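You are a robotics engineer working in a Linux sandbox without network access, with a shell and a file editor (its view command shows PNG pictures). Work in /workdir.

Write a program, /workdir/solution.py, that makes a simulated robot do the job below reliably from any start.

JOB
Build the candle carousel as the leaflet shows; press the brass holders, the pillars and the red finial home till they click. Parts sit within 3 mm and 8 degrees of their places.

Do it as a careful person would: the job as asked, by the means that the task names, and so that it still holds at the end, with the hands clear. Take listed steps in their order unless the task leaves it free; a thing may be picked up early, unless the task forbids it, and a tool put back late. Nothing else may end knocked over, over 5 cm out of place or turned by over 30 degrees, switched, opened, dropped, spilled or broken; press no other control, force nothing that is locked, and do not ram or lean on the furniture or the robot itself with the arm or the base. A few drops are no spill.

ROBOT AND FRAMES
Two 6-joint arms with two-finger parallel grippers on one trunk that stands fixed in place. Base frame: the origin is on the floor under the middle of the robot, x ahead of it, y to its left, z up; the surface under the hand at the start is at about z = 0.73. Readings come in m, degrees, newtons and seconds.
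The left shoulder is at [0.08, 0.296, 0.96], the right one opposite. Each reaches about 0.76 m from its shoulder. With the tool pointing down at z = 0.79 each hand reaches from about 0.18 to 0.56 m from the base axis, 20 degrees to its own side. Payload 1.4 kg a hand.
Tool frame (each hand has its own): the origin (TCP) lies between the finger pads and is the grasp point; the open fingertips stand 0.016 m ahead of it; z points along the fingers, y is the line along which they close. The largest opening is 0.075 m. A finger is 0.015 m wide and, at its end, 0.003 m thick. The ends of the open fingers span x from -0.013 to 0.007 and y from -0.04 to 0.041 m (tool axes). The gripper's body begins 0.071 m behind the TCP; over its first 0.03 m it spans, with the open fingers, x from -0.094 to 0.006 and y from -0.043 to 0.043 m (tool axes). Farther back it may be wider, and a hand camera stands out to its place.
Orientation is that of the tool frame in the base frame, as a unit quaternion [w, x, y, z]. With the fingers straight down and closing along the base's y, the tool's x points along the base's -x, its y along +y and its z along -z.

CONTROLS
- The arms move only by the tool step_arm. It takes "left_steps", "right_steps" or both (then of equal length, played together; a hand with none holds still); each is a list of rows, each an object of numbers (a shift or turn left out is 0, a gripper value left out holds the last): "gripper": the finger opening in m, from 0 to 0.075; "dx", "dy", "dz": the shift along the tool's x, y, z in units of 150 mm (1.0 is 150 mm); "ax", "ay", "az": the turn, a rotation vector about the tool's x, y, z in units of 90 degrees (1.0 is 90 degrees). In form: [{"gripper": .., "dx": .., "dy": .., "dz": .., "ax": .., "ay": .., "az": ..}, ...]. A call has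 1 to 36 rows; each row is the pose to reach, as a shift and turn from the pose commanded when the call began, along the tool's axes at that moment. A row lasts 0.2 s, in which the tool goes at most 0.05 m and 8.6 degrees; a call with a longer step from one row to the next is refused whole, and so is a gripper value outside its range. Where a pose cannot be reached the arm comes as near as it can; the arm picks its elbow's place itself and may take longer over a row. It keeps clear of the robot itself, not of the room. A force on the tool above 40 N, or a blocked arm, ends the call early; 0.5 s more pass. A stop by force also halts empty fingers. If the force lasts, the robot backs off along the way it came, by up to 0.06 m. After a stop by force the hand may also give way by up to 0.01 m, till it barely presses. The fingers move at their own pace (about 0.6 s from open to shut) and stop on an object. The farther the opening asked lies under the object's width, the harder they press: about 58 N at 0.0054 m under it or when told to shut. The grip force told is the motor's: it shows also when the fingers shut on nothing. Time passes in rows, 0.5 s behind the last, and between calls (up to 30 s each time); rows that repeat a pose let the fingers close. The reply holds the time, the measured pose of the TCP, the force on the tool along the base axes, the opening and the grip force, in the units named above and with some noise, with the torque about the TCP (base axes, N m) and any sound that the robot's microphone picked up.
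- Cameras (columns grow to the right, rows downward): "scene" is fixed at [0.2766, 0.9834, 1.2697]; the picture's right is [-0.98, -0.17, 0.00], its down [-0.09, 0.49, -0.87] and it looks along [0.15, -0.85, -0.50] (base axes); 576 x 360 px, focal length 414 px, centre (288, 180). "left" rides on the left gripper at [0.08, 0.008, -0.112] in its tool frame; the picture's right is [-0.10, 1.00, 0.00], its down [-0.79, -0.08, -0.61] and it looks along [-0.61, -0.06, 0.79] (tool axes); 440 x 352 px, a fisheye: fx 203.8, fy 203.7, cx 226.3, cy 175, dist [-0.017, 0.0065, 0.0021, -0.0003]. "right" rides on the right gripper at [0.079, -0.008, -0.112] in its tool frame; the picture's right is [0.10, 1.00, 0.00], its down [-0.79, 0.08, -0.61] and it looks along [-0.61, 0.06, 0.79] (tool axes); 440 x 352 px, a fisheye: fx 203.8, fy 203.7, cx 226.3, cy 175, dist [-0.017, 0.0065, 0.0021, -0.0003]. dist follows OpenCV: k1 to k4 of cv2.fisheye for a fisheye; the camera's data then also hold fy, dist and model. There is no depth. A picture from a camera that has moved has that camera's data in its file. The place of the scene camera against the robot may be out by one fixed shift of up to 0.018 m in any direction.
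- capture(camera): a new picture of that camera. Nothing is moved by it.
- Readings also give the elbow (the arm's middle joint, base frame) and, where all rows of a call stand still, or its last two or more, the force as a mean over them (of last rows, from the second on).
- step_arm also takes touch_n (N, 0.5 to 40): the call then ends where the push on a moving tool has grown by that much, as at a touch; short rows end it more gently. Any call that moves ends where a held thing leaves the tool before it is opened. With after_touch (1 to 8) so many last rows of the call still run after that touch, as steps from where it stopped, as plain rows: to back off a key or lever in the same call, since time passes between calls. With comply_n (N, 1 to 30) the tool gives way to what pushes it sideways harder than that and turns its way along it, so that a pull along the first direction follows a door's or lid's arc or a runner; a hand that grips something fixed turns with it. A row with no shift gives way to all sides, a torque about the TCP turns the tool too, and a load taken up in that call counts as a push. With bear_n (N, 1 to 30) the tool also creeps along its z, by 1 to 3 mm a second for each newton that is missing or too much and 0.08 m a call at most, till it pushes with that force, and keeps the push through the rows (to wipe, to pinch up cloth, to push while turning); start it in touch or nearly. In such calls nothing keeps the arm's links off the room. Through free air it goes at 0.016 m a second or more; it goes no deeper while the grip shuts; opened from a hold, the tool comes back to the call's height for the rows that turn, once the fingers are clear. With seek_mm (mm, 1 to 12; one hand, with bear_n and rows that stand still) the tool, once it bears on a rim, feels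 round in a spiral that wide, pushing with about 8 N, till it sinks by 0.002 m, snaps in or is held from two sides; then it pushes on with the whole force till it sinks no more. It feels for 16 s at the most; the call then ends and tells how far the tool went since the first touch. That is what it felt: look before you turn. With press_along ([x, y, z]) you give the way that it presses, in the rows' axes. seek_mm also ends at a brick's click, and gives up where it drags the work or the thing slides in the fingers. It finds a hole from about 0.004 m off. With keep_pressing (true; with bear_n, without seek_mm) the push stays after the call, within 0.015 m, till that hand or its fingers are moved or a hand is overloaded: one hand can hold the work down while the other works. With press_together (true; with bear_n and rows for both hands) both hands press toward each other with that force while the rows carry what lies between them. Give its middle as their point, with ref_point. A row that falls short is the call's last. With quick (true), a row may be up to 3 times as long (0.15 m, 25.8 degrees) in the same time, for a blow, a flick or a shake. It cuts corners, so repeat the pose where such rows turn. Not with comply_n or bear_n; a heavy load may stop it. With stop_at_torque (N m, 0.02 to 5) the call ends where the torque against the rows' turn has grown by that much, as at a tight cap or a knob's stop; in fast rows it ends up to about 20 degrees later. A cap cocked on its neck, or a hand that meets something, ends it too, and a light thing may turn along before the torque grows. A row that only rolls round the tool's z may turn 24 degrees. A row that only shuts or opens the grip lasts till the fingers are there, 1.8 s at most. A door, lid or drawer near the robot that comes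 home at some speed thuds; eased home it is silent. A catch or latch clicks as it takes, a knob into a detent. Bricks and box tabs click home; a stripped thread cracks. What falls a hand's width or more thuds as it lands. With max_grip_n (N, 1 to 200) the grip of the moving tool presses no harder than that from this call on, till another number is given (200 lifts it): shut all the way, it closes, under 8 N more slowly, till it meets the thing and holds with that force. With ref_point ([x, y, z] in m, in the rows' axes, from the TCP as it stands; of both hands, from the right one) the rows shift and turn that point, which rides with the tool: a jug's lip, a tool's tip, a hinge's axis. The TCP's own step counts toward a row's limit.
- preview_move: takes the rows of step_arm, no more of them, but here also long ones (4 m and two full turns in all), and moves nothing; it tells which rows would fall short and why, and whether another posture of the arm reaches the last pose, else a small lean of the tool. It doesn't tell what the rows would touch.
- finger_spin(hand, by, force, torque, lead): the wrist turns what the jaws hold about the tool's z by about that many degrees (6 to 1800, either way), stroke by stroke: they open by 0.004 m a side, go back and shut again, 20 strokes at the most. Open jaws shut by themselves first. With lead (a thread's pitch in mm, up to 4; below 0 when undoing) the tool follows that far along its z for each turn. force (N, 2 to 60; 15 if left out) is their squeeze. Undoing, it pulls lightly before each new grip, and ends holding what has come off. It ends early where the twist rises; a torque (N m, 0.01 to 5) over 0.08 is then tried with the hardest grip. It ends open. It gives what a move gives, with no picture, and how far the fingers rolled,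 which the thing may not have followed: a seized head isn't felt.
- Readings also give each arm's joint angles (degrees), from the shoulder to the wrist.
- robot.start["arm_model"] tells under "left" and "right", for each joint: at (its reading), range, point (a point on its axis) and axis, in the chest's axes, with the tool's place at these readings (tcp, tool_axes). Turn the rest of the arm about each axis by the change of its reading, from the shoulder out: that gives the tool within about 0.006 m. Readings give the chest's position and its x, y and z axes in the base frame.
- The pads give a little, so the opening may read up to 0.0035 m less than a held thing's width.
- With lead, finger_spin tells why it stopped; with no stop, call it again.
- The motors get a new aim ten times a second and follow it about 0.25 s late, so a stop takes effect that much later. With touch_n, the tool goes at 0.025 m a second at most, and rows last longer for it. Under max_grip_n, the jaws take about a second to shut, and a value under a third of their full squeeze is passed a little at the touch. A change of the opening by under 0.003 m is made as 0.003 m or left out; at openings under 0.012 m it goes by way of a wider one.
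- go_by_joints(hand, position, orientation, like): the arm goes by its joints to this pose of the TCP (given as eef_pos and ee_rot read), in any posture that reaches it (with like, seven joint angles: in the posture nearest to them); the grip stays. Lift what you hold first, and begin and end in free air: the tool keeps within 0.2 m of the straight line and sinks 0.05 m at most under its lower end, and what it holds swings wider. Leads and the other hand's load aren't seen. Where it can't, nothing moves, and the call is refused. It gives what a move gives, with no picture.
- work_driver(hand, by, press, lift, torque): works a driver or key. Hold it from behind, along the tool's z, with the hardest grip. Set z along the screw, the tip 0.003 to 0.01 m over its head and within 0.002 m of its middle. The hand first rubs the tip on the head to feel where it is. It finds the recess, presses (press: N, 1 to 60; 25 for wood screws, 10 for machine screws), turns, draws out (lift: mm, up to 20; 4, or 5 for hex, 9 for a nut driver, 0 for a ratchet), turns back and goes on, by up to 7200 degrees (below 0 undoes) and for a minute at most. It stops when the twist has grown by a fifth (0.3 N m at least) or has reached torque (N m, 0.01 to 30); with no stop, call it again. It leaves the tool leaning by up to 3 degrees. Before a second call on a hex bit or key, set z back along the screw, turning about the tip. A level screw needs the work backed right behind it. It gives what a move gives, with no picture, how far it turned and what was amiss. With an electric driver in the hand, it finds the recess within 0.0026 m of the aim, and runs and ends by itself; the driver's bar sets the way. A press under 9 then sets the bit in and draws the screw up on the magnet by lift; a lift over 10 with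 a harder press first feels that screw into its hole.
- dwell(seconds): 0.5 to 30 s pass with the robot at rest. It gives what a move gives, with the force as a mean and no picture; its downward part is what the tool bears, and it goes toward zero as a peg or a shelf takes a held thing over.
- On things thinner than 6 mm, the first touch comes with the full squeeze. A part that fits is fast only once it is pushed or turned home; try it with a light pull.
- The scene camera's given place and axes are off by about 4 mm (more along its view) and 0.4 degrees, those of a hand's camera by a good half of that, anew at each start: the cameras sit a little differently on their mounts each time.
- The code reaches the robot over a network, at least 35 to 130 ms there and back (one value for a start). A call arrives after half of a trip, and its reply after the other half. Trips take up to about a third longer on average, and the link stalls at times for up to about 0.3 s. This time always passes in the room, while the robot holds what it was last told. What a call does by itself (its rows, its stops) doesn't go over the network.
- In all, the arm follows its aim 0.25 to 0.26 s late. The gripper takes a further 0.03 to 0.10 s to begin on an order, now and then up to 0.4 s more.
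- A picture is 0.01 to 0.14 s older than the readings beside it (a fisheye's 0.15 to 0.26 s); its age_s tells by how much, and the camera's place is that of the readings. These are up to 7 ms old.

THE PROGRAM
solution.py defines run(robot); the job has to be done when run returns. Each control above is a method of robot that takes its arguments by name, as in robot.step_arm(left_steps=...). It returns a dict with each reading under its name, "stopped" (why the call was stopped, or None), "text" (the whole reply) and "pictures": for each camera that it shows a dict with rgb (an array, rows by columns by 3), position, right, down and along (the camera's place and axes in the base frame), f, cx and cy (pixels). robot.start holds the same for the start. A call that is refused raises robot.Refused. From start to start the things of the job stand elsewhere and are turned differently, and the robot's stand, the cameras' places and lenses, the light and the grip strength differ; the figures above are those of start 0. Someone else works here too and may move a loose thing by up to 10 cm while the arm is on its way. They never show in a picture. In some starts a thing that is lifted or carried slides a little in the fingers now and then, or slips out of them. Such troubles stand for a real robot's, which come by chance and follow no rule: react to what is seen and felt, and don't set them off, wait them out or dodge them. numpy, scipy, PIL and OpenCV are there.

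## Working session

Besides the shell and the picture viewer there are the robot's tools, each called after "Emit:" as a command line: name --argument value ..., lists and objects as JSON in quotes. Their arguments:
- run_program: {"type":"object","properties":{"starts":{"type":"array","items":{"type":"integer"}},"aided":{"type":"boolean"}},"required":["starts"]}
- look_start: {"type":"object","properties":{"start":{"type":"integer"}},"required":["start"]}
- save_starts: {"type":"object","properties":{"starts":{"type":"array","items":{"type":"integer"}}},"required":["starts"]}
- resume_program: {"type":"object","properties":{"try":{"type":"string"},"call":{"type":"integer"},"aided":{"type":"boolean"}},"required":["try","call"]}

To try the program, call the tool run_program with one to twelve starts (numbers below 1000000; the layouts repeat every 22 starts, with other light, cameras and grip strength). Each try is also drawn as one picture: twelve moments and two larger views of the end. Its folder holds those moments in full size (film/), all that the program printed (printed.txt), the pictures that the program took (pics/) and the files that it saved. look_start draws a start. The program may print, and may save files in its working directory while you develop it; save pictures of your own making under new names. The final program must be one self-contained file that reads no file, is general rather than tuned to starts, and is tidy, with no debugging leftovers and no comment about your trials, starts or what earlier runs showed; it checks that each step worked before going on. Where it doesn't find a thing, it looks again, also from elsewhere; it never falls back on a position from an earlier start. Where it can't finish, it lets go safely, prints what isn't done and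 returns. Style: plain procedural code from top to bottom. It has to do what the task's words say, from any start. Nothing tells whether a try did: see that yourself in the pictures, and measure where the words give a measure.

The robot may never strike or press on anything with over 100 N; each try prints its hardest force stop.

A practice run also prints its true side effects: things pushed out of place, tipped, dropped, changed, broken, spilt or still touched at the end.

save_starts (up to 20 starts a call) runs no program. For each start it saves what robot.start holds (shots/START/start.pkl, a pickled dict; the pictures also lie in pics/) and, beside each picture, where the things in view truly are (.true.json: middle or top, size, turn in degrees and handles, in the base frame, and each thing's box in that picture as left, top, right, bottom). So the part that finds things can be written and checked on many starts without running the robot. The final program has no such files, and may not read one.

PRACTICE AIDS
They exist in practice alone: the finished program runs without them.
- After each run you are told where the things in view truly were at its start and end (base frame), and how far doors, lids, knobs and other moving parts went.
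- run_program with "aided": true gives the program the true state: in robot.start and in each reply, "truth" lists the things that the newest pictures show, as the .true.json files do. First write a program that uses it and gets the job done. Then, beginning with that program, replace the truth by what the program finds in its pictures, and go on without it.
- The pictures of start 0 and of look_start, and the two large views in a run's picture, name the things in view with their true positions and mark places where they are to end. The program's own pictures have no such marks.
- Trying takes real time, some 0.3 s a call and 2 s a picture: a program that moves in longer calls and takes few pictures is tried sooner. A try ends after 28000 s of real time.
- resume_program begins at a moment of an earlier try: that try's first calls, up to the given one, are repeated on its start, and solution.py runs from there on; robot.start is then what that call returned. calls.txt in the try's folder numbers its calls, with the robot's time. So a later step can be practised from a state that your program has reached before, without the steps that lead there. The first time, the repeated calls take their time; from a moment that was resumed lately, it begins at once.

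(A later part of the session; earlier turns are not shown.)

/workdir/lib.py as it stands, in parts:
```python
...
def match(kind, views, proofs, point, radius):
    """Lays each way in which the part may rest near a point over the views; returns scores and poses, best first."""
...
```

```bash
cd /workdir && cat > tmp/tv.sh <<'E'
#!/bin/bash
# tv.sh RUN START_PATTERN [END_PATTERN] [width]
f=$(ls -d /workdir/runs/$1* | head -1)/trace.txt
awk -v a="$2" -v b="${3:-ZZZZ}" '$0~b{if(f)exit} $0~a{f=1} f' $f | awk '/hardest press/{match($0,/so far: [0-9]+/); k=substr($0,RSTART,RLENGTH); if(k==last && $0!~/heard|force|block|left the/) next; last=k} {print}' | grep -v "== call\|audit\|look .* fit" | tr -s ' ' | cut -c1-${4:-125}
E
chmod +x tmp/tv.sh; for s in runs/029*; do echo $s $(grep -o "so far: [0-9]* N" $s/trace.txt | uniq | tr '\n' ' ') $(grep -m1 -n "hardest press" $s/trace.txt | cut -c1-40); done; grep -B6 -m1 "hardest press" runs/029_start44/trace.txt | cut -c1-160;  tmp/tv.sh 029_start53 CROSSBAR | head -90
```

```text
runs/029_start44 so far: 32 N 182: 724/101 !! right stopped in row
runs/029_start48
runs/029_start49
runs/029_start52
runs/029_start53
runs/029_start54
runs/029_start56
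runs/029_start59
runs/029_start60
runs/029_start61
runs/029_start64
runs/029_start65
 701/100   at turntable share 0.64 cover 0.54 [-0.2 -0.1 -0.2  0.   0.1 -0.1] miss [-1.41  3.68 -2.47]
 708/101   held turntable opening 7.0 share 0.67 moved [ 0.  -0.1  0.   0.6 -0.   0. ] lean 49/0 at [ 1. -0. 99.]
 708/101   carry turntable cost 1.7 to seat
 708/101    preview [50. 57. 54. 28. 14. 11.] 30 right hand would fall short: row 16, 17, 18, 19, 20, 21, 22, 23, 24, 25, 26, 27, 28, 29, 30 (row 16: the arm is
 708/101 no way for right [0.48 0.16 0.89] leeway 23 gaps [26.47 11.27]
 708/101   carry turntable cost 1.7 to seat
 724/101    !! right stopped in row 33 (right hand): the arm was blocked (forearm on something outside); the commanded pose is now the measured one ['the right 
1566/235 CROSSBAR crossbar [ 0 0 135] cost 1.5
1566/235 plan crossbar [ 118. -240. 12.] t0 h0 cost 1.5 right lean 40/-6 at [ -0. -69. 7.]
1583/236 examine crossbar 1 lead 0.87 t0:0.65+0.44
1589/237 at crossbar share 0.61 cover -0.14 [ 0.1 0.7 -0.2 0.1 -0.5 0. ] miss [-5.12 -2.06 -2.31]
1598/238 examine crossbar 1 lead 0.73 t15:0.77+0.18 t19:0.68+0.15 t4:0.44+0.02 t4:0.43+0.02
1598/238 held crossbar opening 23.6 share 0.43 moved [13.5 1.9 11.5 2.9 13.9 -4.6] lean 53/0 at [ 1. -70. 5.]
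1598/238 carry crossbar cost 1.5 to seat
1611/240 measure 0.56 off [-5.9 0.8 74.5] tilt [ -1. -13.2] F [2. 2. 1.] TT [-0.2 -0.3]
1611/240 hold changed lean 38/2 at [ 1. -72. 2.]
1620/240 carry crossbar cost inf to seat
1620/240 put away crossbar True
1632/240 LOST crossbar [ -6. 0. 204.] t14 h-95
1648/242 examine crossbar 2 lead 0.05 t0:0.24+-0.36
1681/246 examine crossbar 3 lead 0.03 t0:0.22+-0.39
1750/254 examine crossbar 3 lead 0.15 t0:0.15+-0.01
1750/254 examine crossbar 3 lead 0.25 t0:0.20+0.09
1750/254 examine crossbar 3 lead 0.34 t0:0.26+0.17
1788/258 examine crossbar 3 lead 0.27 t0:0.23+0.09
1788/258 examine crossbar 3 lead 0.40 t0:0.32+0.16
1788/258 examine crossbar 3 lead 0.28 t0:0.27+0.01
1822/262 examine crossbar 3 lead 0.28 t0:0.25+0.07
1822/262 examine crossbar 3 lead 0.20 t0:0.21+-0.03
1822/262 examine crossbar 3 lead 0.19 t0:0.29+-0.21
1865/266 examine crossbar 3 lead 0.30 t0:0.25+0.09
1865/266 examine crossbar 3 lead 0.34 t0:0.24+0.20
1865/266 examine crossbar 3 lead 0.09 t0:0.25+-0.30
1900/270 examine crossbar 3 lead 0.32 t0:0.28+0.07
1934/274 examine crossbar 3 lead 0.12 t0:0.18+-0.11
1967/278 examine crossbar 3 lead 0.31 t0:0.25+0.13
1967/278 examine crossbar 3 lead 0.32 t0:0.31+0.04
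1967/278 examine crossbar 3 lead 0.07 t0:0.22+-0.29
2070/290 examine crossbar 3 lead 0.26 t0:0.20+0.13
2070/290 examine crossbar 3 lead 0.28 t0:0.20+0.15
2070/290 examine crossbar 3 lead 0.19 t0:0.19+0.00
2108/294 examine crossbar 3 lead 0.32 t0:0.25+0.15
2108/294 examine crossbar 3 lead 0.20 t0:0.19+0.01
2108/294 examine crossbar 3 lead 0.02 t0:0.21+-0.38
2108/294 examine crossbar 3 lead 0.30 t0:0.26+0.08
2141/298 examine crossbar 3 lead 0.24 t0:0.27+-0.06
2176/302 examine crossbar 3 lead 0.43 t0:0.31+0.24
2176/302 examine crossbar 3 lead 0.42 t0:0.30+0.24
2176/302 examine crossbar 3 lead 0.05 t0:0.15+-0.20
2176/302 examine crossbar 3 lead 0.29 t0:0.27+0.05
2247/310 examine crossbar 3 lead 0.18 t0:0.23+-0.09
2282/314 examine crossbar 3 lead 0.19 t0:0.21+-0.06
2282/314 examine crossbar 3 lead 0.31 t0:0.24+0.14
2324/318 examine crossbar 3 lead 0.25 t0:0.25+-0.02
2324/318 examine crossbar 3 lead 0.34 t0:0.28+0.11
2394/326 examine crossbar 3 lead 0.42 t0:0.30+0.25
2394/326 examine crossbar 3 lead 0.41 t0:0.27+0.28
2394/326 examine crossbar 3 lead 0.39 t0:0.24+0.30
2394/326 examine crossbar 3 lead 0.14 t0:0.22+-0.16
2431/330 examine crossbar 3 lead 0.28 t0:0.29+-0.02
2463/334 examine crossbar 3 lead 0.15 t0:0.21+-0.12
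2499/338 examine crossbar 3 lead 0.34 t0:0.21+0.26
2499/338 examine crossbar 3 lead 0.40 t0:0.28+0.23
2499/338 examine crossbar 3 lead 0.44 t0:0.29+0.30
2499/338 examine crossbar 3 lead 0.41 t0:0.30+0.22
2544/342 examine crossbar 3 lead 0.37 t0:0.29+0.17
2544/342 examine crossbar 3 lead 0.28 t0:0.23+0.10
2544/342 examine crossbar 3 lead 0.22 t0:0.20+0.02
2578/346 examine crossbar 3 lead 0.21 t0:0.26+-0.09
2616/350 examine crossbar 3 lead 0.49 t0:0.32+0.34
2616/350 CROSSBAR crossbar [ 0 0 135] cost inf
2616/350 no plan crossbar [-25. -3. 20.] t0 h-106
2641/351 LOST crossbar [-25. -3. 20.] t0 h-106
2653/353 examine crossbar 2 lead 0.20 t0:0.34+-0.28
2682/357 examine crossbar 3 lead 0.23 t0:0.33+-0.22
2750/365 examine crossbar 3 lead 0.35 t0:0.25+0.20
2750/365 examine crossbar 3 lead 0.33 t0:0.25+0.17
2750/365 examine crossbar 3 lead 0.02 t0:0.18+-0.32
2788/369 examine crossbar 3 lead 0.49 t0:0.36+0.27
2788/369 CROSSBAR crossbar [ 0 0 135] cost inf
2788/369 no plan crossbar [-22. 12. 20.] t0 h-123
2815/370 LOST crossbar [-22. 12. 20.] t0 h-123
2832/372 examine crossbar 2 lead 0.05 t0:0.18+-0.26
2862/376 examine crossbar 3 lead 0.23 t0:0.27+-0.08
```

```bash
cd /workdir && grep -m1 "hardest press" runs/029_start44/trace.txt | cut -c1-600; grep -m1 "708/101    preview" runs/029_start44/trace.txt; tmp/tv.sh 029_start44 "724/101" "FIR" | head -20;  python tmp/show.py 029_start53 3 110 2 236:crossbar 237:crossbar 238:crossbar 239:crossbar 240:base 241:base
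```

```text
 724/101    !! right stopped in row 33 (right hand): the arm was blocked (forearm on something outside); the commanded pose is now the measured one ['the right forearm leant on something, up to 33 N', 'hardest press of base, trunk or arm so far: 32 N', 'stopped in row 33 (right hand): the arm was blocked (forearm on something outside); the commanded pose is now the measured one'] F [-0.2  0.6 -2.6]
 708/101    preview [50. 57. 54. 28. 14. 11.] 30 right hand would fall short: row 16, 17, 18, 19, 20, 21, 22, 23, 24, 25, 26, 27, 28, 29, 30 (row 16: the arm is stretched; short by 0.074 m and 8.0 degrees; another posture of the arm reaches the last
 724/101 !! right stopped in row 33 (right hand): the arm was blocked (forearm on something outside); the commanded pose is n
 726/101 carry turntable cost 1.7 to seat
 743/103 measure 0.54 off [ 14.2 -10.2 30.5] tilt [ 1.8 -1.8] F [-2. -2. 1.] TT [ 1.8 -1.9]
 747/105 measure 0.58 off [-6.7 -0.6 25. ] tilt [0.6 0.6] F [ 1. -1. -1.] TT [0.6 0.6]
 756/105 aimed [-1.1 -1.4] from 4.1
 761/105 pushed 4 N reads [-2.5 -3.4 4.4] F [3. 3. 1.]
 762/107 measure 0.65 off [ 0.4 -0.2 5.1] tilt [-0.9 0.4] F [ 1. 1. -1.] TT [-0.9 0.4]
 767/107 pushed 3 N reads [ 0.1 -1.4 -1.4] F [-0. -1. 6.]
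 768/109 measure 0.67 off [ 0.5 -0.2 -0.2] tilt [-0.8 0.6] F [-0. 0. -0.] TT [-0.8 0.6]
 775/111 SEATED? turntable click False share 0.65 off [ 0.5 -0.7 -0.1] tilt [-0.1 0.1]
 775/111 hole at 28
 802/112 spindle left opening 7.9 F [-1. 0.4 -0.4]
 808/112 turned -30 miss [ 2.4 -0.3 -0.3 0.2 -0. 0.4] F [ 0.3 -0.9 -1. ]
 815/113 hole at -4
```

View /workdir/tmp/a.png

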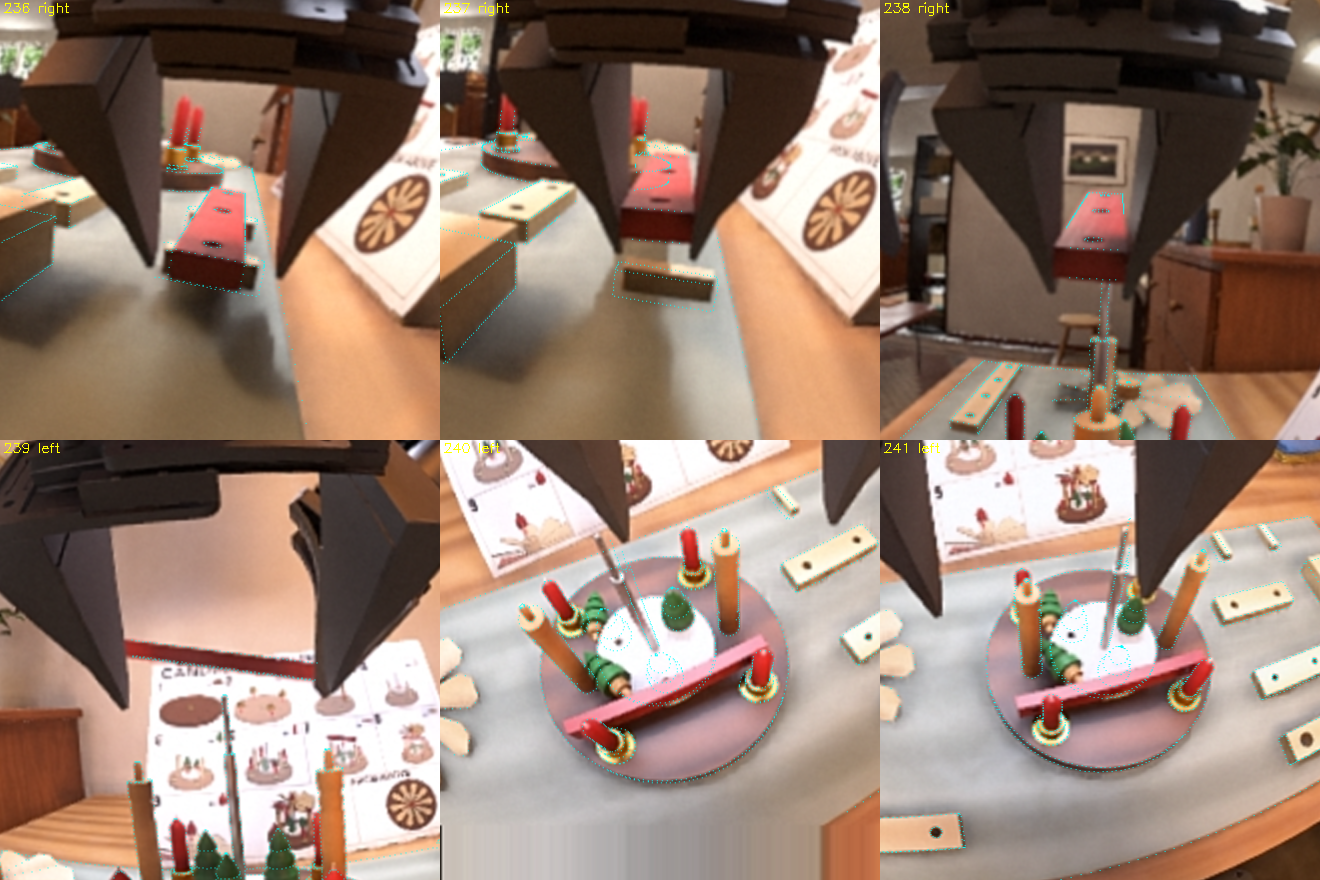

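```bash
cd /workdir && tmp/tv.sh 029_start54 CROSSBAR | grep -v examine | head -100
```

```text
1521/206 CROSSBAR crossbar [ 0 0 135] cost 1.5
1521/206 plan crossbar [ 118. -240. 12.] t0 h0 cost 1.5 right lean 16/-18 at [ -1. -27. 7.]
1544/208 at crossbar share 0.66 cover 0.54 [ 0.2 -0.1 -0. 0.1 -0.4 0. ] miss [-1.12 -4.13 -5.31]
1551/209 held crossbar opening 24.8 share 0.75 moved [ 0.1 0.1 -1.1 1.4 -0. -0.8] lean 17/-16 at [ -1. -24. 7.]
1551/209 carry crossbar cost 1.4 to seat
1564/211 measure 0.73 off [-2.1 -0.8 63.9] tilt [1.6 1.1] F [0. 0. 1.] TT [-2.5 2.5]
1570/213 measure 0.77 off [-7.5 4.5 49. ] tilt [1.5 0.5] F [2. 2. 0.] TT [-2.6 2.3]
1576/215 measure 0.73 off [-5.5 6.3 17.4] tilt [ 2.6 -0.4] F [3. 2. 1.] TT [-2.2 2.3]
1583/215 aimed [-0.2 0.2] from 2.1
1588/215 pushed 4 N reads [-3.5 5.6 14.2] F [-2. -2. 4.]
1589/217 measure 0.70 off [-2.5 5.6 17.2] tilt [ 1.5 -0.7] F [ 1. 1. -0.] TT [-1.2 2.8]
1594/217 pushed 8 N reads [-3.5 2.9 12.3] F [ 1. 1. 12.]
1595/219 measure 0.71 off [-2.5 3.2 17.2] tilt [ 0.2 -2.4] F [ 0. -1. -1.] TT [-1.2 2.1]
1601/221 measure 0.71 off [-1.7 2.6 27.5] tilt [ 0. -0.4] F [-4. -3. -2.] TT [-1.6 1.7]
1610/221 aimed [-1.1 -1.5] from -0.1
1614/221 pushed 4 N reads [-2.8 2.9 14.3] F [-1. -1. 6.]
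1615/223 measure 0.70 off [-2.8 2.4 17.3] tilt [-2.1 -2.4] F [-1. -2. -0.] TT [-0.9 1.8]
1620/223 pushed 8 N reads [-3.1 -1.6 6.1] F [-2. -1. 9.]
1622/225 measure 0.72 off [-2.1 -1. 10.2] tilt [-10. -3.8] F [4. 3. 3.] TT [-1.1 0. ]
1627/225 pushed 3 N reads [-2.1 -1.5 7.4] F [ 2. 2. 13.]
1629/227 measure 0.75 off [-1.7 -1.1 10.4] tilt [-14.2 -3.7] F [2. 0. 1.] TT [-1.3 -0.1]
1634/227 pushed 5 N reads [-2.5 -1.5 7. ] F [-0. 1. 14.]
1636/229 measure 0.77 off [-2.2 -1.2 10.4] tilt [-15.4 -3.8] F [1. 0. 0.] TT [-1.6 -0.1]
1641/229 pushed 7 N reads [-3.5 -2. 6.6] F [ 1. 3. 18.]
1642/231 measure 0.76 off [-3.2 -1.2 10.3] tilt [-15.8 -3.8] F [-2. -2. -2.] TT [-2.1 -0.2]
1649/233 SEATED? crossbar click False share 0.71 off [-4.1 -0.9 9.4] tilt [-9.3 -3.6]
1654/235 SEATED? crossbar click False share 0.75 off [-4.3 -0.8 9.3] tilt [-9.4 -3.5]
1654/235 CROSSBAR crossbar [ 0 0 135] cost 0.8
1654/235 plan crossbar [ -6. -3. 144.] t10 h-158 cost 0.8 left lean 32/6 at [-0. 27. 7.]
1676/237 at crossbar share 0.81 cover 0.79 [ 0.2 0.1 0. 0.2 -1.6 -0. ] miss [-0.3 2.24 -3.27]
1682/238 held crossbar opening 23.2 share 0.75 moved [-0.3 0.5 -1.6 -2.3 0.2 0.7] lean 33/2 at [-0. 27. 3.]
1689/240 measure 0.72 off [-4.3 -0.8 10. ] tilt [-14.9 -3.6] F [-1. 0. -0.] TT [-2.4 -0.2]
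1694/240 pushed 3 N reads [-4.1 -1.5 6.7] F [-1. 2. 14.]
1696/242 measure 0.75 off [-4. -0.7 9.7] tilt [-15.4 -3.3] F [-0. 0. 0.] TT [-2.3 -0.2]
1701/242 pushed 5 N reads [-4.1 -0.5 5.7] F [-1. 1. 15.]
1702/244 measure 0.76 off [-4. -0.8 9.6] tilt [-15.6 -3.3] F [-1. 1. 0.] TT [-2.3 -0.2]
1708/244 pushed 7 N reads [-4.4 -0.2 5.1] F [-2. 0. 17.]
1709/246 measure 0.74 off [-3.9 -0.9 9.6] tilt [-16.1 -3.2] F [-1. 0. 1.] TT [-2.3 -0.1]
1716/248 SEATED? crossbar click False share 0.59 off [-5.2 -0.7 8.9] tilt [-4.7 -2.4]
1722/250 SEATED? crossbar click False share 0.63 off [-5. -0.7 8.4] tilt [-4.1 -2.6]
1722/250 CROSSBAR crossbar [ 0 0 135] cost 1.0
1722/250 plan crossbar [ -7. -4. 143.] t5 h-147 cost 1.0 right lean 32/-12 at [ -0. -27. 7.]
1742/252 at crossbar share 0.52 cover 0.22 [ 0.2 0.2 0.3 0.4 -1.2 -0.1] miss [-0.95 -1.76 -4.27]
1747/253 held crossbar opening 23.2 share 0.55 moved [ 0. -0.2 -1.4 6.6 -0.2 -5.3] lean 32/-3 at [ 0. -26. 5.]
1755/255 measure 0.65 off [-4.8 -0.9 9.3] tilt [-15.2 -3.8] F [ 2. -1. 1.] TT [-2.5 -0.1]
1760/255 pushed 3 N reads [-4.6 -0.8 6.7] F [-1. -0. 14.]
1762/257 measure 0.66 off [-4.2 -0.6 9.4] tilt [-15.7 -3.6] F [0. 0. 0.] TT [-2.4 -0.1]
1767/257 pushed 5 N reads [-4.3 -1.1 6. ] F [-1. -1. 14.]
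1768/259 measure 0.65 off [-3.9 -0.6 9.6] tilt [-16.3 -3.5] F [-2. -0. -0.] TT [-2.2 -0.1]
1774/259 pushed 7 N reads [-4.1 -1.1 5.4] F [-2. -2. 16.]
1775/261 measure 0.65 off [-3.8 -0.4 9.6] tilt [-16.4 -3.5] F [-1. -1. 0.] TT [-2.1 0. ]
1782/263 SEATED? crossbar click False share 0.42 off [-2.8 -0. 5.6] tilt [ 0.1 -2. ]
1788/265 SEATED? crossbar click False share 0.36 off [-4.8 -0.1 5.3] tilt [-0.1 0.2]
1788/265 CROSSBAR crossbar [ 0 0 135] cost 1.4
1788/265 plan crossbar [ -7. -3. 140.] t0 h139 cost 1.4 left lean 40/0 at [ 0. 27. 7.]
1812/267 at crossbar share 0.44 cover 0.66 [ 0.2 -1.7 -0. 0.4 -2.6 -0.1] miss [-4.4 0.32 -4.18]
1816/268 held crossbar opening 24.8 share 0.36 moved [-0.5 1.2 -3.1 -6.4 0.3 3.4] lean 41/-10 at [-0. 25. 4.]
1824/270 measure 0.61 off [-5.7 -1.4 9.4] tilt [-13.4 -2.9] F [1. 0. 1.] TT [-2.9 -0.1]
1829/270 pushed 3 N reads [-5.7 -2.6 6.7] F [ 1. 1. 13.]
1830/272 measure 0.63 off [-5.2 -1.2 9.2] tilt [-13.6 -3.4] F [-3. 1. -0.] TT [-2.7 -0.3]
1836/272 pushed 5 N reads [-6. -3. 5.5] F [ 1. 2. 15.]
1837/274 measure 0.64 off [-5.2 -1.3 9.2] tilt [-13.2 -3.4] F [ 0. 1. -1.] TT [-2.5 -0.2]
1843/274 pushed 7 N reads [-4.8 -0.8 4.8] F [ 0. 2. 16.]
1844/276 measure 0.62 off [-5.1 -1.3 9.1] tilt [-12.4 -3.5] F [1. 1. 0.] TT [-2.5 -0.2]
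1850/278 SEATED? crossbar click False share 0.70 off [-4.4 -0.6 8.3] tilt [-6.9 -3.6]
1858/280 SEATED? crossbar click False share 0.73 off [-4.3 -0.3 8.7] tilt [-10.1 -3.7]
1858/280 CROSSBAR crossbar [ 0 0 135] cost 1.7
1858/280 plan crossbar [ -6. -3. 144.] t11 h-159 cost 1.7 right lean 24/-18 at [ -1. -27. 7.]
1881/282 at crossbar share 0.55 cover 0.28 [ 0. -0.2 0.1 0.1 -0.8 -0.2] miss [ 0.35 -0.75 -3.32]
1887/283 held crossbar opening 25.0 share 0.49 moved [-0.6 0.1 -1.9 0.7 -0.9 -0.8] lean 23/-16 at [ 0. -27. 3.]
1895/285 measure 0.63 off [-5.6 -0.8 9.5] tilt [-12.4 -5.1] F [ 0. -1. -0.] TT [-2.8 -0.2]
1900/285 pushed 3 N reads [-4.9 -0.8 6.5] F [-4. -3. 14.]
1901/287 measure 0.63 off [-4.5 -0.5 9. ] tilt [-12.7 -4.3] F [-1. -0. 1.] TT [-2.6 -0.3]
1907/287 pushed 5 N reads [-5.3 -0.5 5.5] F [-4. -2. 15.]
1908/289 measure 0.62 off [-4.1 -0.3 9. ] tilt [-13.2 -4.2] F [-0. 0. 2.] TT [-2.5 -0.3]
1913/289 pushed 7 N reads [-4.8 -1.2 4.3] F [-4. -2. 16.]
1914/291 measure 0.63 off [-4.1 -0.2 9.2] tilt [-13.6 -4.3] F [-1. -1. 0.] TT [-2.5 -0.2]
1922/293 SEATED? crossbar click False share 0.33 off [-1.3 0.4 6.7] tilt [-3.5 -2. ]
1929/295 SEATED? crossbar click False share 0.40 off [-2. -0.7 6.5] tilt [-3.6 -1.9]
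1929/295 CROSSBAR crossbar [ 0 0 135] cost 1.9
1929/295 plan crossbar [ -4. -3. 141.] t4 h-151 cost 1.9 right lean 48/0 at [ -0. -27. 6.]
1949/297 at crossbar share 0.21 cover -0.03 [-2.2 -0.1 0.2 -0.6 -0.5 2.2] miss [-5.21 -2.33 -3.71]
1949/297 LOST crossbar [ -6. -3. 142.] t4 h-159
2336/347 CROSSBAR crossbar [ 0 0 135] cost inf
2336/347 no plan crossbar [145. 232. 0.] t0 h124
2354/348 LOST crossbar [145. 232. 0.] t0 h124
2364/350 CROSSBAR crossbar [ 0 0 135] cost inf
2364/350 no plan crossbar [ 143. -262. 0.] t0 h-96
2384/351 LOST crossbar [ 143. -262. 0.] t0 h-96
2394/353 CROSSBAR crossbar [ 0 0 135] cost inf
2394/353 no plan crossbar [137. 284. -0.] t0 h106
2416/354 LOST crossbar [137. 284. -0.] t0 h106
```

```bash
cd /workdir && grep "audit\|SEATED" runs/029_start59/trace.txt | tail -32 | tr -s ' ' | cut -c1-150; tmp/tv.sh 029_start59 "hole at" CANDLE | grep -v examine | head -70
```

```text
1136/183 SEATED? fir 2 click False share 0.72 off [ 0.1 0.2 -0.6] tilt [ 0. -0.1]
1136/183 audit turntable 0.32/5194
1279/199 SEATED? fir 0 click False share 0.65 off [-0.4 0.2 -0.6] tilt [-1.1 -0.1]
1279/199 audit turntable 0.23/5575 fir2 0.16/628
1427/218 SEATED? fir 1 click False share 0.25 off [-0. 0.1 2.8] tilt [-1.2 0.4]
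1427/218 audit turntable 0.24/5254 fir2 0.33/624 fir0 0.02/989
1432/220 SEATED? fir 1 click False share 0.25 off [-0.4 0.4 1.8] tilt [-0.7 1.8]
1432/220 audit turntable 0.24/5197 fir2 0.29/667 fir0 -0.00/989
1962/275 SEATED? fir 1 click False share 0.70 off [ 0.3 -0. -0.4] tilt [-0.6 -0.7]
1962/275 audit turntable -0.07/4719 fir2 -0.08/842 fir0 -0.08/1125
2036/286 SEATED? candle 3 click False share 0.77 off [-0. -0.6 0.4] tilt [-0.4 -1.7]
2036/286 audit turntable -0.03/5276 fir2 -0.07/1292 fir0 -0.32/658 fir1 0.47/1740
2113/297 SEATED? candle 0 click False share 0.86 off [ 0.2 0.1 -0.7] tilt [0. 0.1]
2113/297 audit candle3 0.67/1344 turntable 0.21/10777 fir2 0.42/1312 fir0 -0.98/1443 fir1 0.68/1255
2187/310 SEATED? candle 1 click False share 0.81 off [-0.5 0.1 0.1] tilt [-0.6 0.1]
2187/310 audit candle0 0.00/42 candle3 -0.36/271 turntable 0.17/9896 fir2 0.51/988 fir0 -0.92/1223 fir1 0.68/1387
2262/323 SEATED? candle 2 click False share 0.78 off [-1.6 -0.4 -0.3] tilt [-2.3 -0.1]
2262/323 audit candle0 0.33/536 candle1 0.62/402 candle3 0.09/95 turntable -0.36/2128 fir2 -0.21/8 fir0 -0.92/353 fir1 0.65/568
2393/348 SEATED? crossbar click False share 0.66 off [-2.2 -0.2 7.9] tilt [-3. -5.3]
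2393/348 audit candle0 0.32/321 candle1 0.76/510 candle2 0.52/365 candle3 0.44/414 turntable 0.05/3195 fir2 0.37/345 fir0 -0.83/244 fir1 0.64/623
2398/350 SEATED? crossbar click False share 0.67 off [-2.1 0.1 8. ] tilt [-2.9 -5.4]
2398/350 audit candle0 0.30/348 candle1 0.79/559 candle2 0.57/409 candle3 0.48/354 turntable 0.02/3528 fir2 0.44/398 fir0 -0.82/271 fir1 0.62/684
2463/363 SEATED? crossbar click False share 0.78 off [-0.8 0.2 7.7] tilt [-2.2 -5.2]
2463/363 audit candle0 0.59/371 candle1 0.73/677 candle2 0.54/586 candle3 0.39/503 turntable -0.08/4256 fir2 0.54/416 fir0 -0.92/353 fir1 0.67/872
2469/365 SEATED? crossbar click False share 0.77 off [-1.7 1.4 8.1] tilt [-1.6 -5.1]
2469/365 audit candle0 0.52/399 candle1 0.73/506 candle2 0.68/515 candle3 0.33/379 turntable -0.13/3405 fir2 0.34/263 fir0 -0.83/286 fir1 0.56/730
2512/376 SEATED? crossbar click False share 0.63 off [-1.4 -0.6 1.9] tilt [0.3 0.5]
2512/376 audit candle0 0.60/263 candle1 0.70/305 candle2 0.52/236 candle3 0.50/298 turntable 0.02/3204 fir2 0.19/200 fir0 -0.68/63 fir1 0.56/460
2581/389 SEATED? fan click False share 0.53 off [-0. 0.2 0.2] tilt [ 0.1 -0.4]
2581/389 audit crossbar 0.00/1323 candle0 0.21/218 candle1 0.69/453 candle2 0.53/394 candle3 0.67/400 turntable -0.11/4880 fir2 0.31/316 fir0 -0.91/31
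2721/407 SEATED? finial click True share 0.61 off [0.1 0.1 1.2] tilt [ 0.5 -0. ]
2721/407 audit crossbar -0.02/1449 candle0 -0.20/58 candle1 0.58/105 candle2 0.50/525 candle3 0.10/259 fan 0.27/6920 turntable -0.07/2240 fir2 0.70/48
1064/172 hole at -13
1064/172 FIR fir 2 [16. 27. 27.] cost 1.0
1064/172 plan fir 2 [-178. -136. -0.] t0 h-161 cost 1.0 left lean -7/0 at [-0. -0. 27.]
1077/172 no way for left [ 0.35 -0.03 0.82] leeway 30 gaps [40.24 1.06]
1077/172 plan fir 2 [-178. -136. -0.] t0 h-161 cost 1.1 left lean 42/0 at [ 0. -0. 24.]
1094/174 at fir 2 share 0.77 cover 0.22 [ 0.5 -0.5 -0.1 -0.2 -0.1 -0. ] miss [ 0.29 1.14 -1.91]
1102/175 held fir 2 opening 24.6 share 0.67 moved [-0.3 -0. -0.4 -0.1 -0.2 0. ] lean 42/-0 at [ 1. 0. 24.]
1102/175 carry fir 2 cost 1.1 to seat
1113/177 measure 0.57 off [-2.9 -2.5 24.4] tilt [1. 0.7] F [-3. 0. 1.] TT [-0.3 -0. ]
1117/179 measure 0.59 off [-0.6 -0.1 11.6] tilt [ 0.4 -0. ] F [-2. 1. 1.] TT [-0.2 -0. ]
1123/179 aimed [-0.2 0. ] from 6.1
1128/179 pushed 4 N reads [ 1.2 1.9 -1.5] F [ 2. -1. 2.]
1129/181 measure 0.54 off [0.2 0.2 0.8] tilt [-1.7 -1.2] F [ 1. -1. -0.] TT [-2.2 1.4]
1136/183 SEATED? fir 2 click False share 0.72 off [ 0.1 0.2 -0.6] tilt [ 0. -0.1]
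1136/183 hole at 104
1159/184 spindle left opening 7.4 F [ 1.1 -1. 0. ]
1186/184 turned -105 miss [-1.1 -1.6 1.9 0.2 -0. -0.1] F [-3.9 -0.1 -0.8]
1192/185 hole at -1
1192/185 FIR fir 0 [-31. 0. 27.] cost 1.1
1192/185 plan fir 0 [ -25. -232. -0.] t0 h-131 cost 1.1 right lean 42/-0 at [ 0. -0. 24.]
1206/186 LOST fir 0 [ -25. -232. -0.] t0 h-131
1217/188 hole at -1
1217/188 FIR fir 0 [-31. 0. 27.] cost 1.1
1217/188 plan fir 0 [ -25. -232. -0.] t0 h-146 cost 1.1 right lean 42/-0 at [ 0. 0. 24.]
1231/190 at fir 0 share 0.61 cover -0.22 [ 0.4 0.9 -0.1 0.6 -0.2 0. ] miss [-0.14 0.04 -0.91]
1238/191 held fir 0 opening 24.2 share 0.52 moved [ 0.4 -0.1 -1.3 -0. 1.7 0.1] lean 43/-0 at [-0. -0. 25.]
1238/191 carry fir 0 cost 1.0 to seat
1253/193 measure 0.56 off [ 1.9 -2.3 21.9] tilt [-2.1 -1. ] F [-2. -4. 0.] TT [0.9 2. ]
1258/195 measure 0.54 off [ 0.9 -0.2 16.8] tilt [-0.8 0. ] F [-4. -4. 1.] TT [0.9 1.8]
1265/195 aimed [ 0.1 -0.2] from 5.4
1270/195 pushed 4 N reads [-2. -4.1 -1.9] F [-1. -1. 5.]
1271/197 measure 0.58 off [-0.3 0.7 0.4] tilt [0.1 0.2] F [-1. -0. -1.] TT [-0.2 2.2]
1279/199 SEATED? fir 0 click False share 0.65 off [-0.4 0.2 -0.6] tilt [-1.1 -0.1]
1279/199 hole at 130
1313/200 spindle left opening 8.2 F [ 0.9 -1.2 1. ]
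1346/200 turned -120 miss [-3.9 -1.5 1.6 0.5 0.2 -0.3] F [-3.5 -0.4 -1.1]
1352/201 hole at 12
1352/201 FIR fir 1 [ 16. -27. 27.] cost 1.1
1352/201 plan fir 1 [ -12. -188. -0.] t0 h-153 cost 1.1 left lean 42/0 at [-2. 1. 26.]
1369/203 at fir 1 share 0.73 cover 0.38 [ 0.2 -0.4 -0.1 -0.3 0.2 -0. ] miss [-5.78 -1.34 -2.75]
1376/204 held fir 1 opening 24.2 share 0.71 moved [-0.8 0.1 -1.4 0. -0.2 -0.1] lean 42/1 at [-1. -0. 25.]
1376/204 carry fir 1 cost 1.0 to seat
1390/206 measure 0.66 off [ 0.6 3.8 23.7] tilt [-0.2 -1.1] F [-3. 1. 1.] TT [1. 0.]
1394/208 measure 0.65 off [ 0.4 1.7 13.3] tilt [-0. -0.6] F [-1. -0. 1.] TT [ 1. -0.1]
1394/208 aimed [-0.5 0.2] from 6.3
1401/208 pushed 4 N reads [-0.8 -3.2 -1.9] F [0. 0. 4.]
1402/210 measure 0.66 off [-32.5 0.8 0.4] tilt [2.8 0.8] F [ 1. 0. -2.] TT [-1.8 0.7]
1408/210 pushed 8 N reads [-33.6 -0.6 -3.4] F [-4. 2. 11.]
1409/212 measure 0.66 off [-36.7 4.3 0.4] tilt [ 2.6 -0. ] F [-1. -0. -0.] TT [-1.9 0.5]
1415/214 measure 0.67 off [0.6 0.8 2.4] tilt [-1. -2.9] F [-5. 2. -0.] TT [ 3.9 -0.6]
1420/214 pushed 3 N reads [-1.5 -0.6 -2. ] F [-2. -0. 6.]
1421/216 measure 0.67 off [ 0.1 -0.7 -0.2] tilt [-0.2 -1.5] F [-2. -1. -1.] TT [ 4.1 -0.4]
1427/218 SEATED? fir 1 click False share 0.25 off [-0. 0.1 2.8] tilt [-1.2 0.4]
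1432/220 SEATED? fir 1 click False share 0.25 off [-0.4 0.4 1.8] tilt [-0.7 1.8]
1432/220 LOST fir 1 [-25. -23. 36.] t4 h28
1483/226 hole at 44
1505/227 spindle left opening 7.4 F [ 0.6 0.5 -0.7]
1514/227 turned -45 miss [-0.9 -1.2 0.6 0.3 -0. -0.3] F [-2.4 0.7 0.6]
1520/228 hole at -1
1520/228 FIR fir 1 [ 16. -27. 27.] cost inf
1520/228 no plan fir 1 [-34. 14. 33.] t90 h13
1532/229 hole at -1
1532/229 FIR fir 1 [ 16. -27. 27.] cost inf
1532/229 no plan fir 1 [-14. 51. 38.] t101 h-18
1548/230 hole at -1
1548/230 FIR fir 1 [ 16. -27. 27.] cost inf
1548/230 no plan fir 1 [ 15. -18. 33.] t89 h88
1560/231 hole at -1
1560/231 FIR fir 1 [ 16. -27. 27.] cost inf
1560/231 no plan fir 1 [ 15. -18. 33.] t89 h88
```

```bash
cd /workdir && python tmp/show.py 029_start59 4 60 2.6 206:turntable 207:turntable 208:turntable 209:turntable 210:turntable 211:turntable 212:turntable 213:turntable 216:turntable 217:turntable 219:turntable 221:turntable
```

```text
(no output)
```

View /workdir/tmp/a.png

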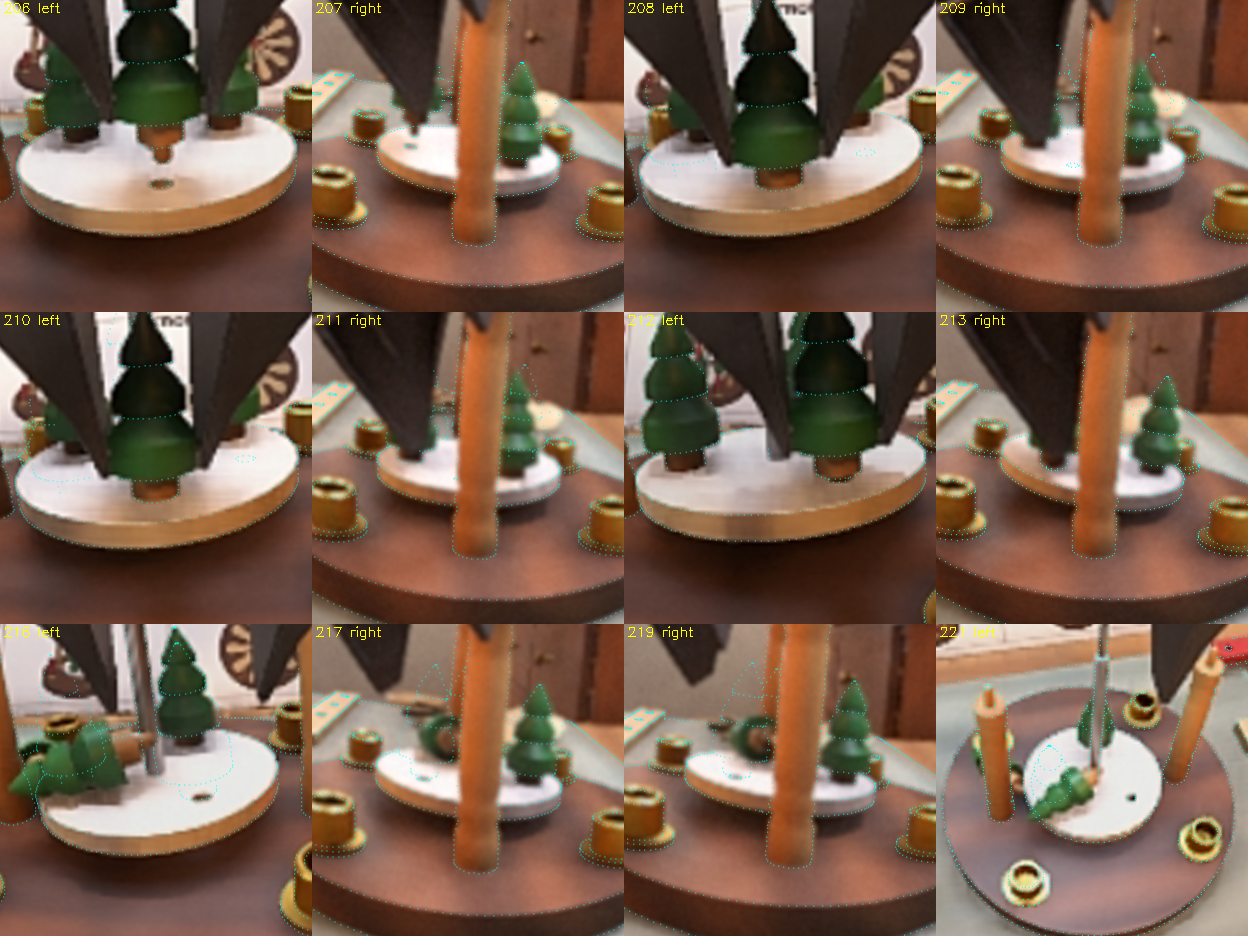

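```bash
cd /workdir && tmp/tv.sh 029_start61 "hole at" CANDLE | grep -v examine | head -64; echo; echo ---- 65;  tmp/tv.sh 029_start65 "hole at" CANDLE | grep -v examine | head -64
```

```text
 795/114 hole at 31
 824/115 spindle left opening 7.3 F [ 0.2 0.3 -0.3]
 831/115 turned -30 miss [ 0.8 -0.7 0.4 -0. 0.2 0.2] F [ 2.4 -1.5 0. ]
 838/116 hole at 2
 838/116 FIR fir 0 [ 16. -27. 27.] cost 1.0
 838/116 plan fir 0 [ -23. -198. -0.] t0 h-140 cost 1.0 left lean 42/0 at [-0. -0. 24.]
 854/118 at fir 0 share 0.72 cover 0.22 [ 0.8 -0.7 -0.4 0.1 -0.1 0. ] miss [-0.16 4.48 -2.92]
 862/119 held fir 0 opening 24.4 share 0.71 moved [-0.4 -0.4 -1.1 0.6 -0.3 -0.6] lean 42/-0 at [ 1. 0. 22.]
 862/119 carry fir 0 cost 1.3 to seat
 874/121 measure 0.51 off [-0.1 4. 22.5] tilt [ 0.1 -0.7] F [-3. 1. 0.] TT [0. 0.1]
 878/123 measure 0.50 off [ 0.2 0.1 12.1] tilt [ 0. -0.1] F [0. 1. 2.] TT [0.1 0.1]
 884/123 aimed [-0.8 0.3] from 6.4
 888/123 pushed 4 N reads [ 0.7 -1.3 -1.4] F [-0. 0. 5.]
 890/125 measure 0.51 off [-0.4 0.6 0. ] tilt [1.4 1.3] F [ 1. -1. -0.] TT [-1.4 1.3]
 896/127 SEATED? fir 0 click False share 0.67 off [ 0. 0. -0.7] tilt [-0.2 -0.1]
 896/127 hole at -116
 920/128 spindle left opening 7.3 F [ 1.3 -0.7 -0.8]
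 956/128 turned 115 miss [ 0.6 2.4 -0.3 0.1 0.2 0. ] F [-2.7 3.6 0.8]
 962/129 hole at -2
 962/129 FIR fir 2 [-31. 0. 27.] cost 1.2
 962/129 plan fir 2 [-150. -395. -0.] t0 h-164 cost 1.2 right lean 42/-0 at [ 0. -0. 24.]
 985/131 at fir 2 share 0.59 cover 0.26 [ 1.2 1.2 -0.5 0. -0. 0. ] miss [ 0.4 -0.96 -0.56]
 996/132 held fir 2 opening 24.4 share 0.56 moved [-0.3 -0.2 -0.3 0.3 -0.4 -0.2] lean 42/-0 at [ 0. 0. 23.]
 996/132 carry fir 2 cost 1.1 to seat
1017/134 measure 0.49 off [ 1.3 -1.8 24.6] tilt [-1.5 0.4] F [-2. -3. 1.] TT [ 0.3 -2.1]
1021/136 measure 0.55 off [ 1.9 0.3 15.9] tilt [-0.7 -0.5] F [-3. -4. 0.] TT [ 0.3 -2.1]
1028/136 aimed [-0.2 -0.2] from 5.8
1033/136 pushed 4 N reads [-1. -3.6 -1.9] F [-2. 0. 5.]
1034/138 measure 0.47 off [ 2.1 -10.4 0.1] tilt [0.7 0.2] F [ 3. 2. -1.] TT [-0.8 -2. ]
1042/140 SEATED? fir 2 click False share 0.61 off [-0.2 -0.1 -0.8] tilt [ 0.5 -0. ]
1042/140 hole at -117
1066/141 spindle left opening 8.6 F [ 0.3 0.6 -0.1]
1102/141 turned 115 miss [-1.3 3.4 0.3 0.2 0.9 -0. ] F [-3.1 2.4 -0.3]
1108/142 hole at -7
1108/142 FIR fir 1 [16. 27. 27.] cost 1.3
1108/142 plan fir 1 [ -85. -388. -0.] t0 h164 cost 1.3 right lean 42/0 at [ 0. 0. 24.]
1129/144 at fir 1 share 0.68 cover 0.26 [ 0.2 0.1 -0.1 0.1 -0.1 0. ] miss [-0.26 -3.81 -0.92]
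1137/145 held fir 1 opening 24.2 share 0.55 moved [ 1.1 0.2 -1.8 0. 0.5 -0.2] lean 42/0 at [ 1. 1. 24.]
1137/145 carry fir 1 cost 1.3 to seat
1156/147 measure 0.48 off [-0.7 -2. 21.8] tilt [-0.1 3.3] F [-3. -3. 0.] TT [2.5 1.7]
1163/149 measure 0.51 off [ 0.7 1.1 17.3] tilt [0.1 0.1] F [-5. -5. -0.] TT [2.7 1.6]
1172/149 aimed [-1.3 -1.8] from 7.1
1177/149 pushed 4 N reads [-1.2 3.3 5.1] F [-4. -2. 7.]
1178/151 measure 0.51 off [-2.2 3.3 7. ] tilt [-0.1 -1.1] F [1. 1. 0.] TT [2.2 2.4]
1182/153 measure 0.55 off [ 0.3 -3.3 16.9] tilt [-0.3 2.4] F [-2. -2. -1.] TT [2.8 2.5]
1192/153 aimed [-0. -0.2] from 2.1
1196/153 pushed 4 N reads [-1.1 2.1 3.9] F [-1. 1. 8.]
1198/155 measure 0.50 off [-1.5 3.2 7.1] tilt [-0.5 -0.7] F [ 0. -2. 0.] TT [2.2 2.8]
1202/157 measure 0.56 off [-2.8 -0.6 13.7] tilt [0.6 1.3] F [-4. -4. 1.] TT [2.8 2.5]
1210/157 aimed [-0.7 -0.7] from 6.2
1215/157 pushed 4 N reads [-1.3 1.8 5.3] F [-1. 1. 7.]
1216/159 measure 0.55 off [-1.8 1.9 7. ] tilt [-0.6 -0.4] F [-1. -0. -0.] TT [2.3 2.8]
1221/161 measure 0.57 off [-1.6 -1.4 17. ] tilt [0.2 1.5] F [-4. -5. 0.] TT [2.8 2.4]
1230/161 aimed [2.6 0.6] from 14.0
1235/161 pushed 4 N reads [-0.5 -9.3 16.2] F [-6. -5. 7.]
1236/163 measure 0.49 off [-2.1 -7.1 18.3] tilt [0. 4.1] F [1. 2. 2.] TT [4. 3.4]
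1246/165 measure 0.45 off [-7.9 1.4 1.5] tilt [3.8 2. ] F [-2. -0. 14.] TT [3.9 2.7]
1254/167 SEATED? fir 1 click False share 0.20 off [ 0.1 -0.3 1.9] tilt [-0.2 -0.3]
1259/169 SEATED? fir 1 click False share 0.18 off [ 0.1 -0.3 1.5] tilt [-0.2 -0.7]
1259/169 LOST fir 1 [-30. 8. 35.] t3 h57
1286/171 hole at -15
1286/171 FIR fir 1 [16. 27. 27.] cost inf
1286/171 no plan fir 1 [-10. 14. 33.] t90 h59
1299/172 hole at -15

---- 65
 720/108 hole at -16
 720/108 FIR fir 0 [-31. 0. 27.] cost 0.5
 720/108 plan fir 0 [-153. -37. -0.] t0 h-167 cost 0.5 left lean -7/0 at [ 0. 0. 23.]
 747/110 at fir 0 share 0.74 cover 0.87 [ 0.1 -0. -0.5 -0.3 -0. -0. ] miss [-0.57 -2.03 -3.17]
 756/111 held fir 0 opening 24.4 share 0.77 moved [ 0.7 -0.1 -2. 0.1 0.2 0. ] lean -7/0 at [ 1. 0. 21.]
 756/111 carry fir 0 cost 0.5 to seat
 771/113 measure 0.57 off [-4. 1.2 17.1] tilt [0.7 0.6] F [ 2. -2. -1.] TT [ 0.3 -0.3]
 775/115 measure 0.61 off [ 1.2 0.6 13.3] tilt [-0.8 0.3] F [-2. 1. 0.] TT [ 0.4 -0.3]
 783/115 aimed [ 0.2 -0. ] from 4.7
 788/115 pushed 4 N reads [-1.8 -0.5 -2.4] F [-1. -0. 4.]
 789/117 measure 0.59 off [-0.3 0.7 0.8] tilt [ 3.6 -0.4] F [ 0. -0. 0.] TT [-2.9 1.2]
 797/119 SEATED? fir 0 click False share 0.64 off [-0.6 -0.1 -1. ] tilt [ 0.6 -0. ]
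 797/119 hole at 103
 820/120 spindle left opening 7.6 F [ 1.6 -2.1 -0.4]
 853/120 turned -105 miss [-3.8 -0.6 -0.2 0.2 0.4 -0.1] F [-3.2 -0.4 -0.4]
 860/121 hole at -3
 860/121 FIR fir 1 [ 16. -27. 27.] cost 0.4
 860/121 plan fir 1 [-185. -89. -0.] t0 h-144 cost 0.4 left lean -7/0 at [ 0. 0. 27.]
 878/123 at fir 1 share 0.77 cover 0.68 [ 0.3 -0. -0.3 -0.1 -0.2 -0. ] miss [-2.73 3.38 0.1 ]
 886/124 held fir 1 opening 24.4 share 0.78 moved [ 0.4 -0.1 -2.4 0. 0. 0. ] lean -7/-0 at [-0. 0. 24.]
 886/124 carry fir 1 cost 0.4 to seat
 902/126 measure 0.59 off [ 3.4 4.1 22.1] tilt [-0.6 -1.1] F [-2. 2. -0.] TT [1.1 2.2]
 906/128 measure 0.62 off [ 1.1 -0.4 12. ] tilt [-0. -0.2] F [-0. 0. 1.] TT [1.1 2.2]
 911/128 aimed [-0.5 0.4] from 6.4
 916/128 pushed 4 N reads [ 1.1 -1.9 -2.4] F [-0. 1. 3.]
 917/130 measure 0.61 off [-0.5 -0.6 0.4] tilt [-2.1 3.3] F [ 1. -0. 0.] TT [-2.6 1.8]
 925/132 SEATED? fir 1 click False share 0.70 off [ 0.2 -0.2 -0.7] tilt [-0.7 0.2]
 925/132 hole at 117
 949/133 spindle left opening 7.6 F [ 1.1 -1.1 -0.5]
 979/133 turned -111 miss [-5.1 -0.2 -0.3 0.3 0.1 -0.6] F [-2.8 0.6 -0.8]
 985/134 hole at 9
 985/134 FIR fir 2 [16. 27. 27.] cost 1.2
 985/134 plan fir 2 [-176. -396. -0.] t0 h157 cost 1.2 right lean 42/-0 at [-0. -0. 24.]
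1011/136 at fir 2 share 0.69 cover -0.67 [ 0.4 0.3 0.2 0.5 -0.5 0. ] miss [2.64 6.12 0.1 ]
1016/136 !! right None ['heard: thud, thud, thud, thud'] F [ 0.7 -0.7 -0.4]
1017/136 MISSED fir 2 0.0
1019/136 LOST fir 2 [-176. -396. -0.] t1 h-151
```

```bash
cd /workdir && python tmp/show.py 029_start61 4 70 2.2 147:turntable 148:turntable 149:turntable 150:turntable 159:turntable 160:turntable 161:turntable 162:turntable 163:turntable 164:turntable 165:turntable 166:turntable; cp tmp/a.png tmp/b.png;  python tmp/show.py 029_start65 3 90 2.2 134:fir_2 135:fir_2 136:fir_2
```

```text
(no output)
```

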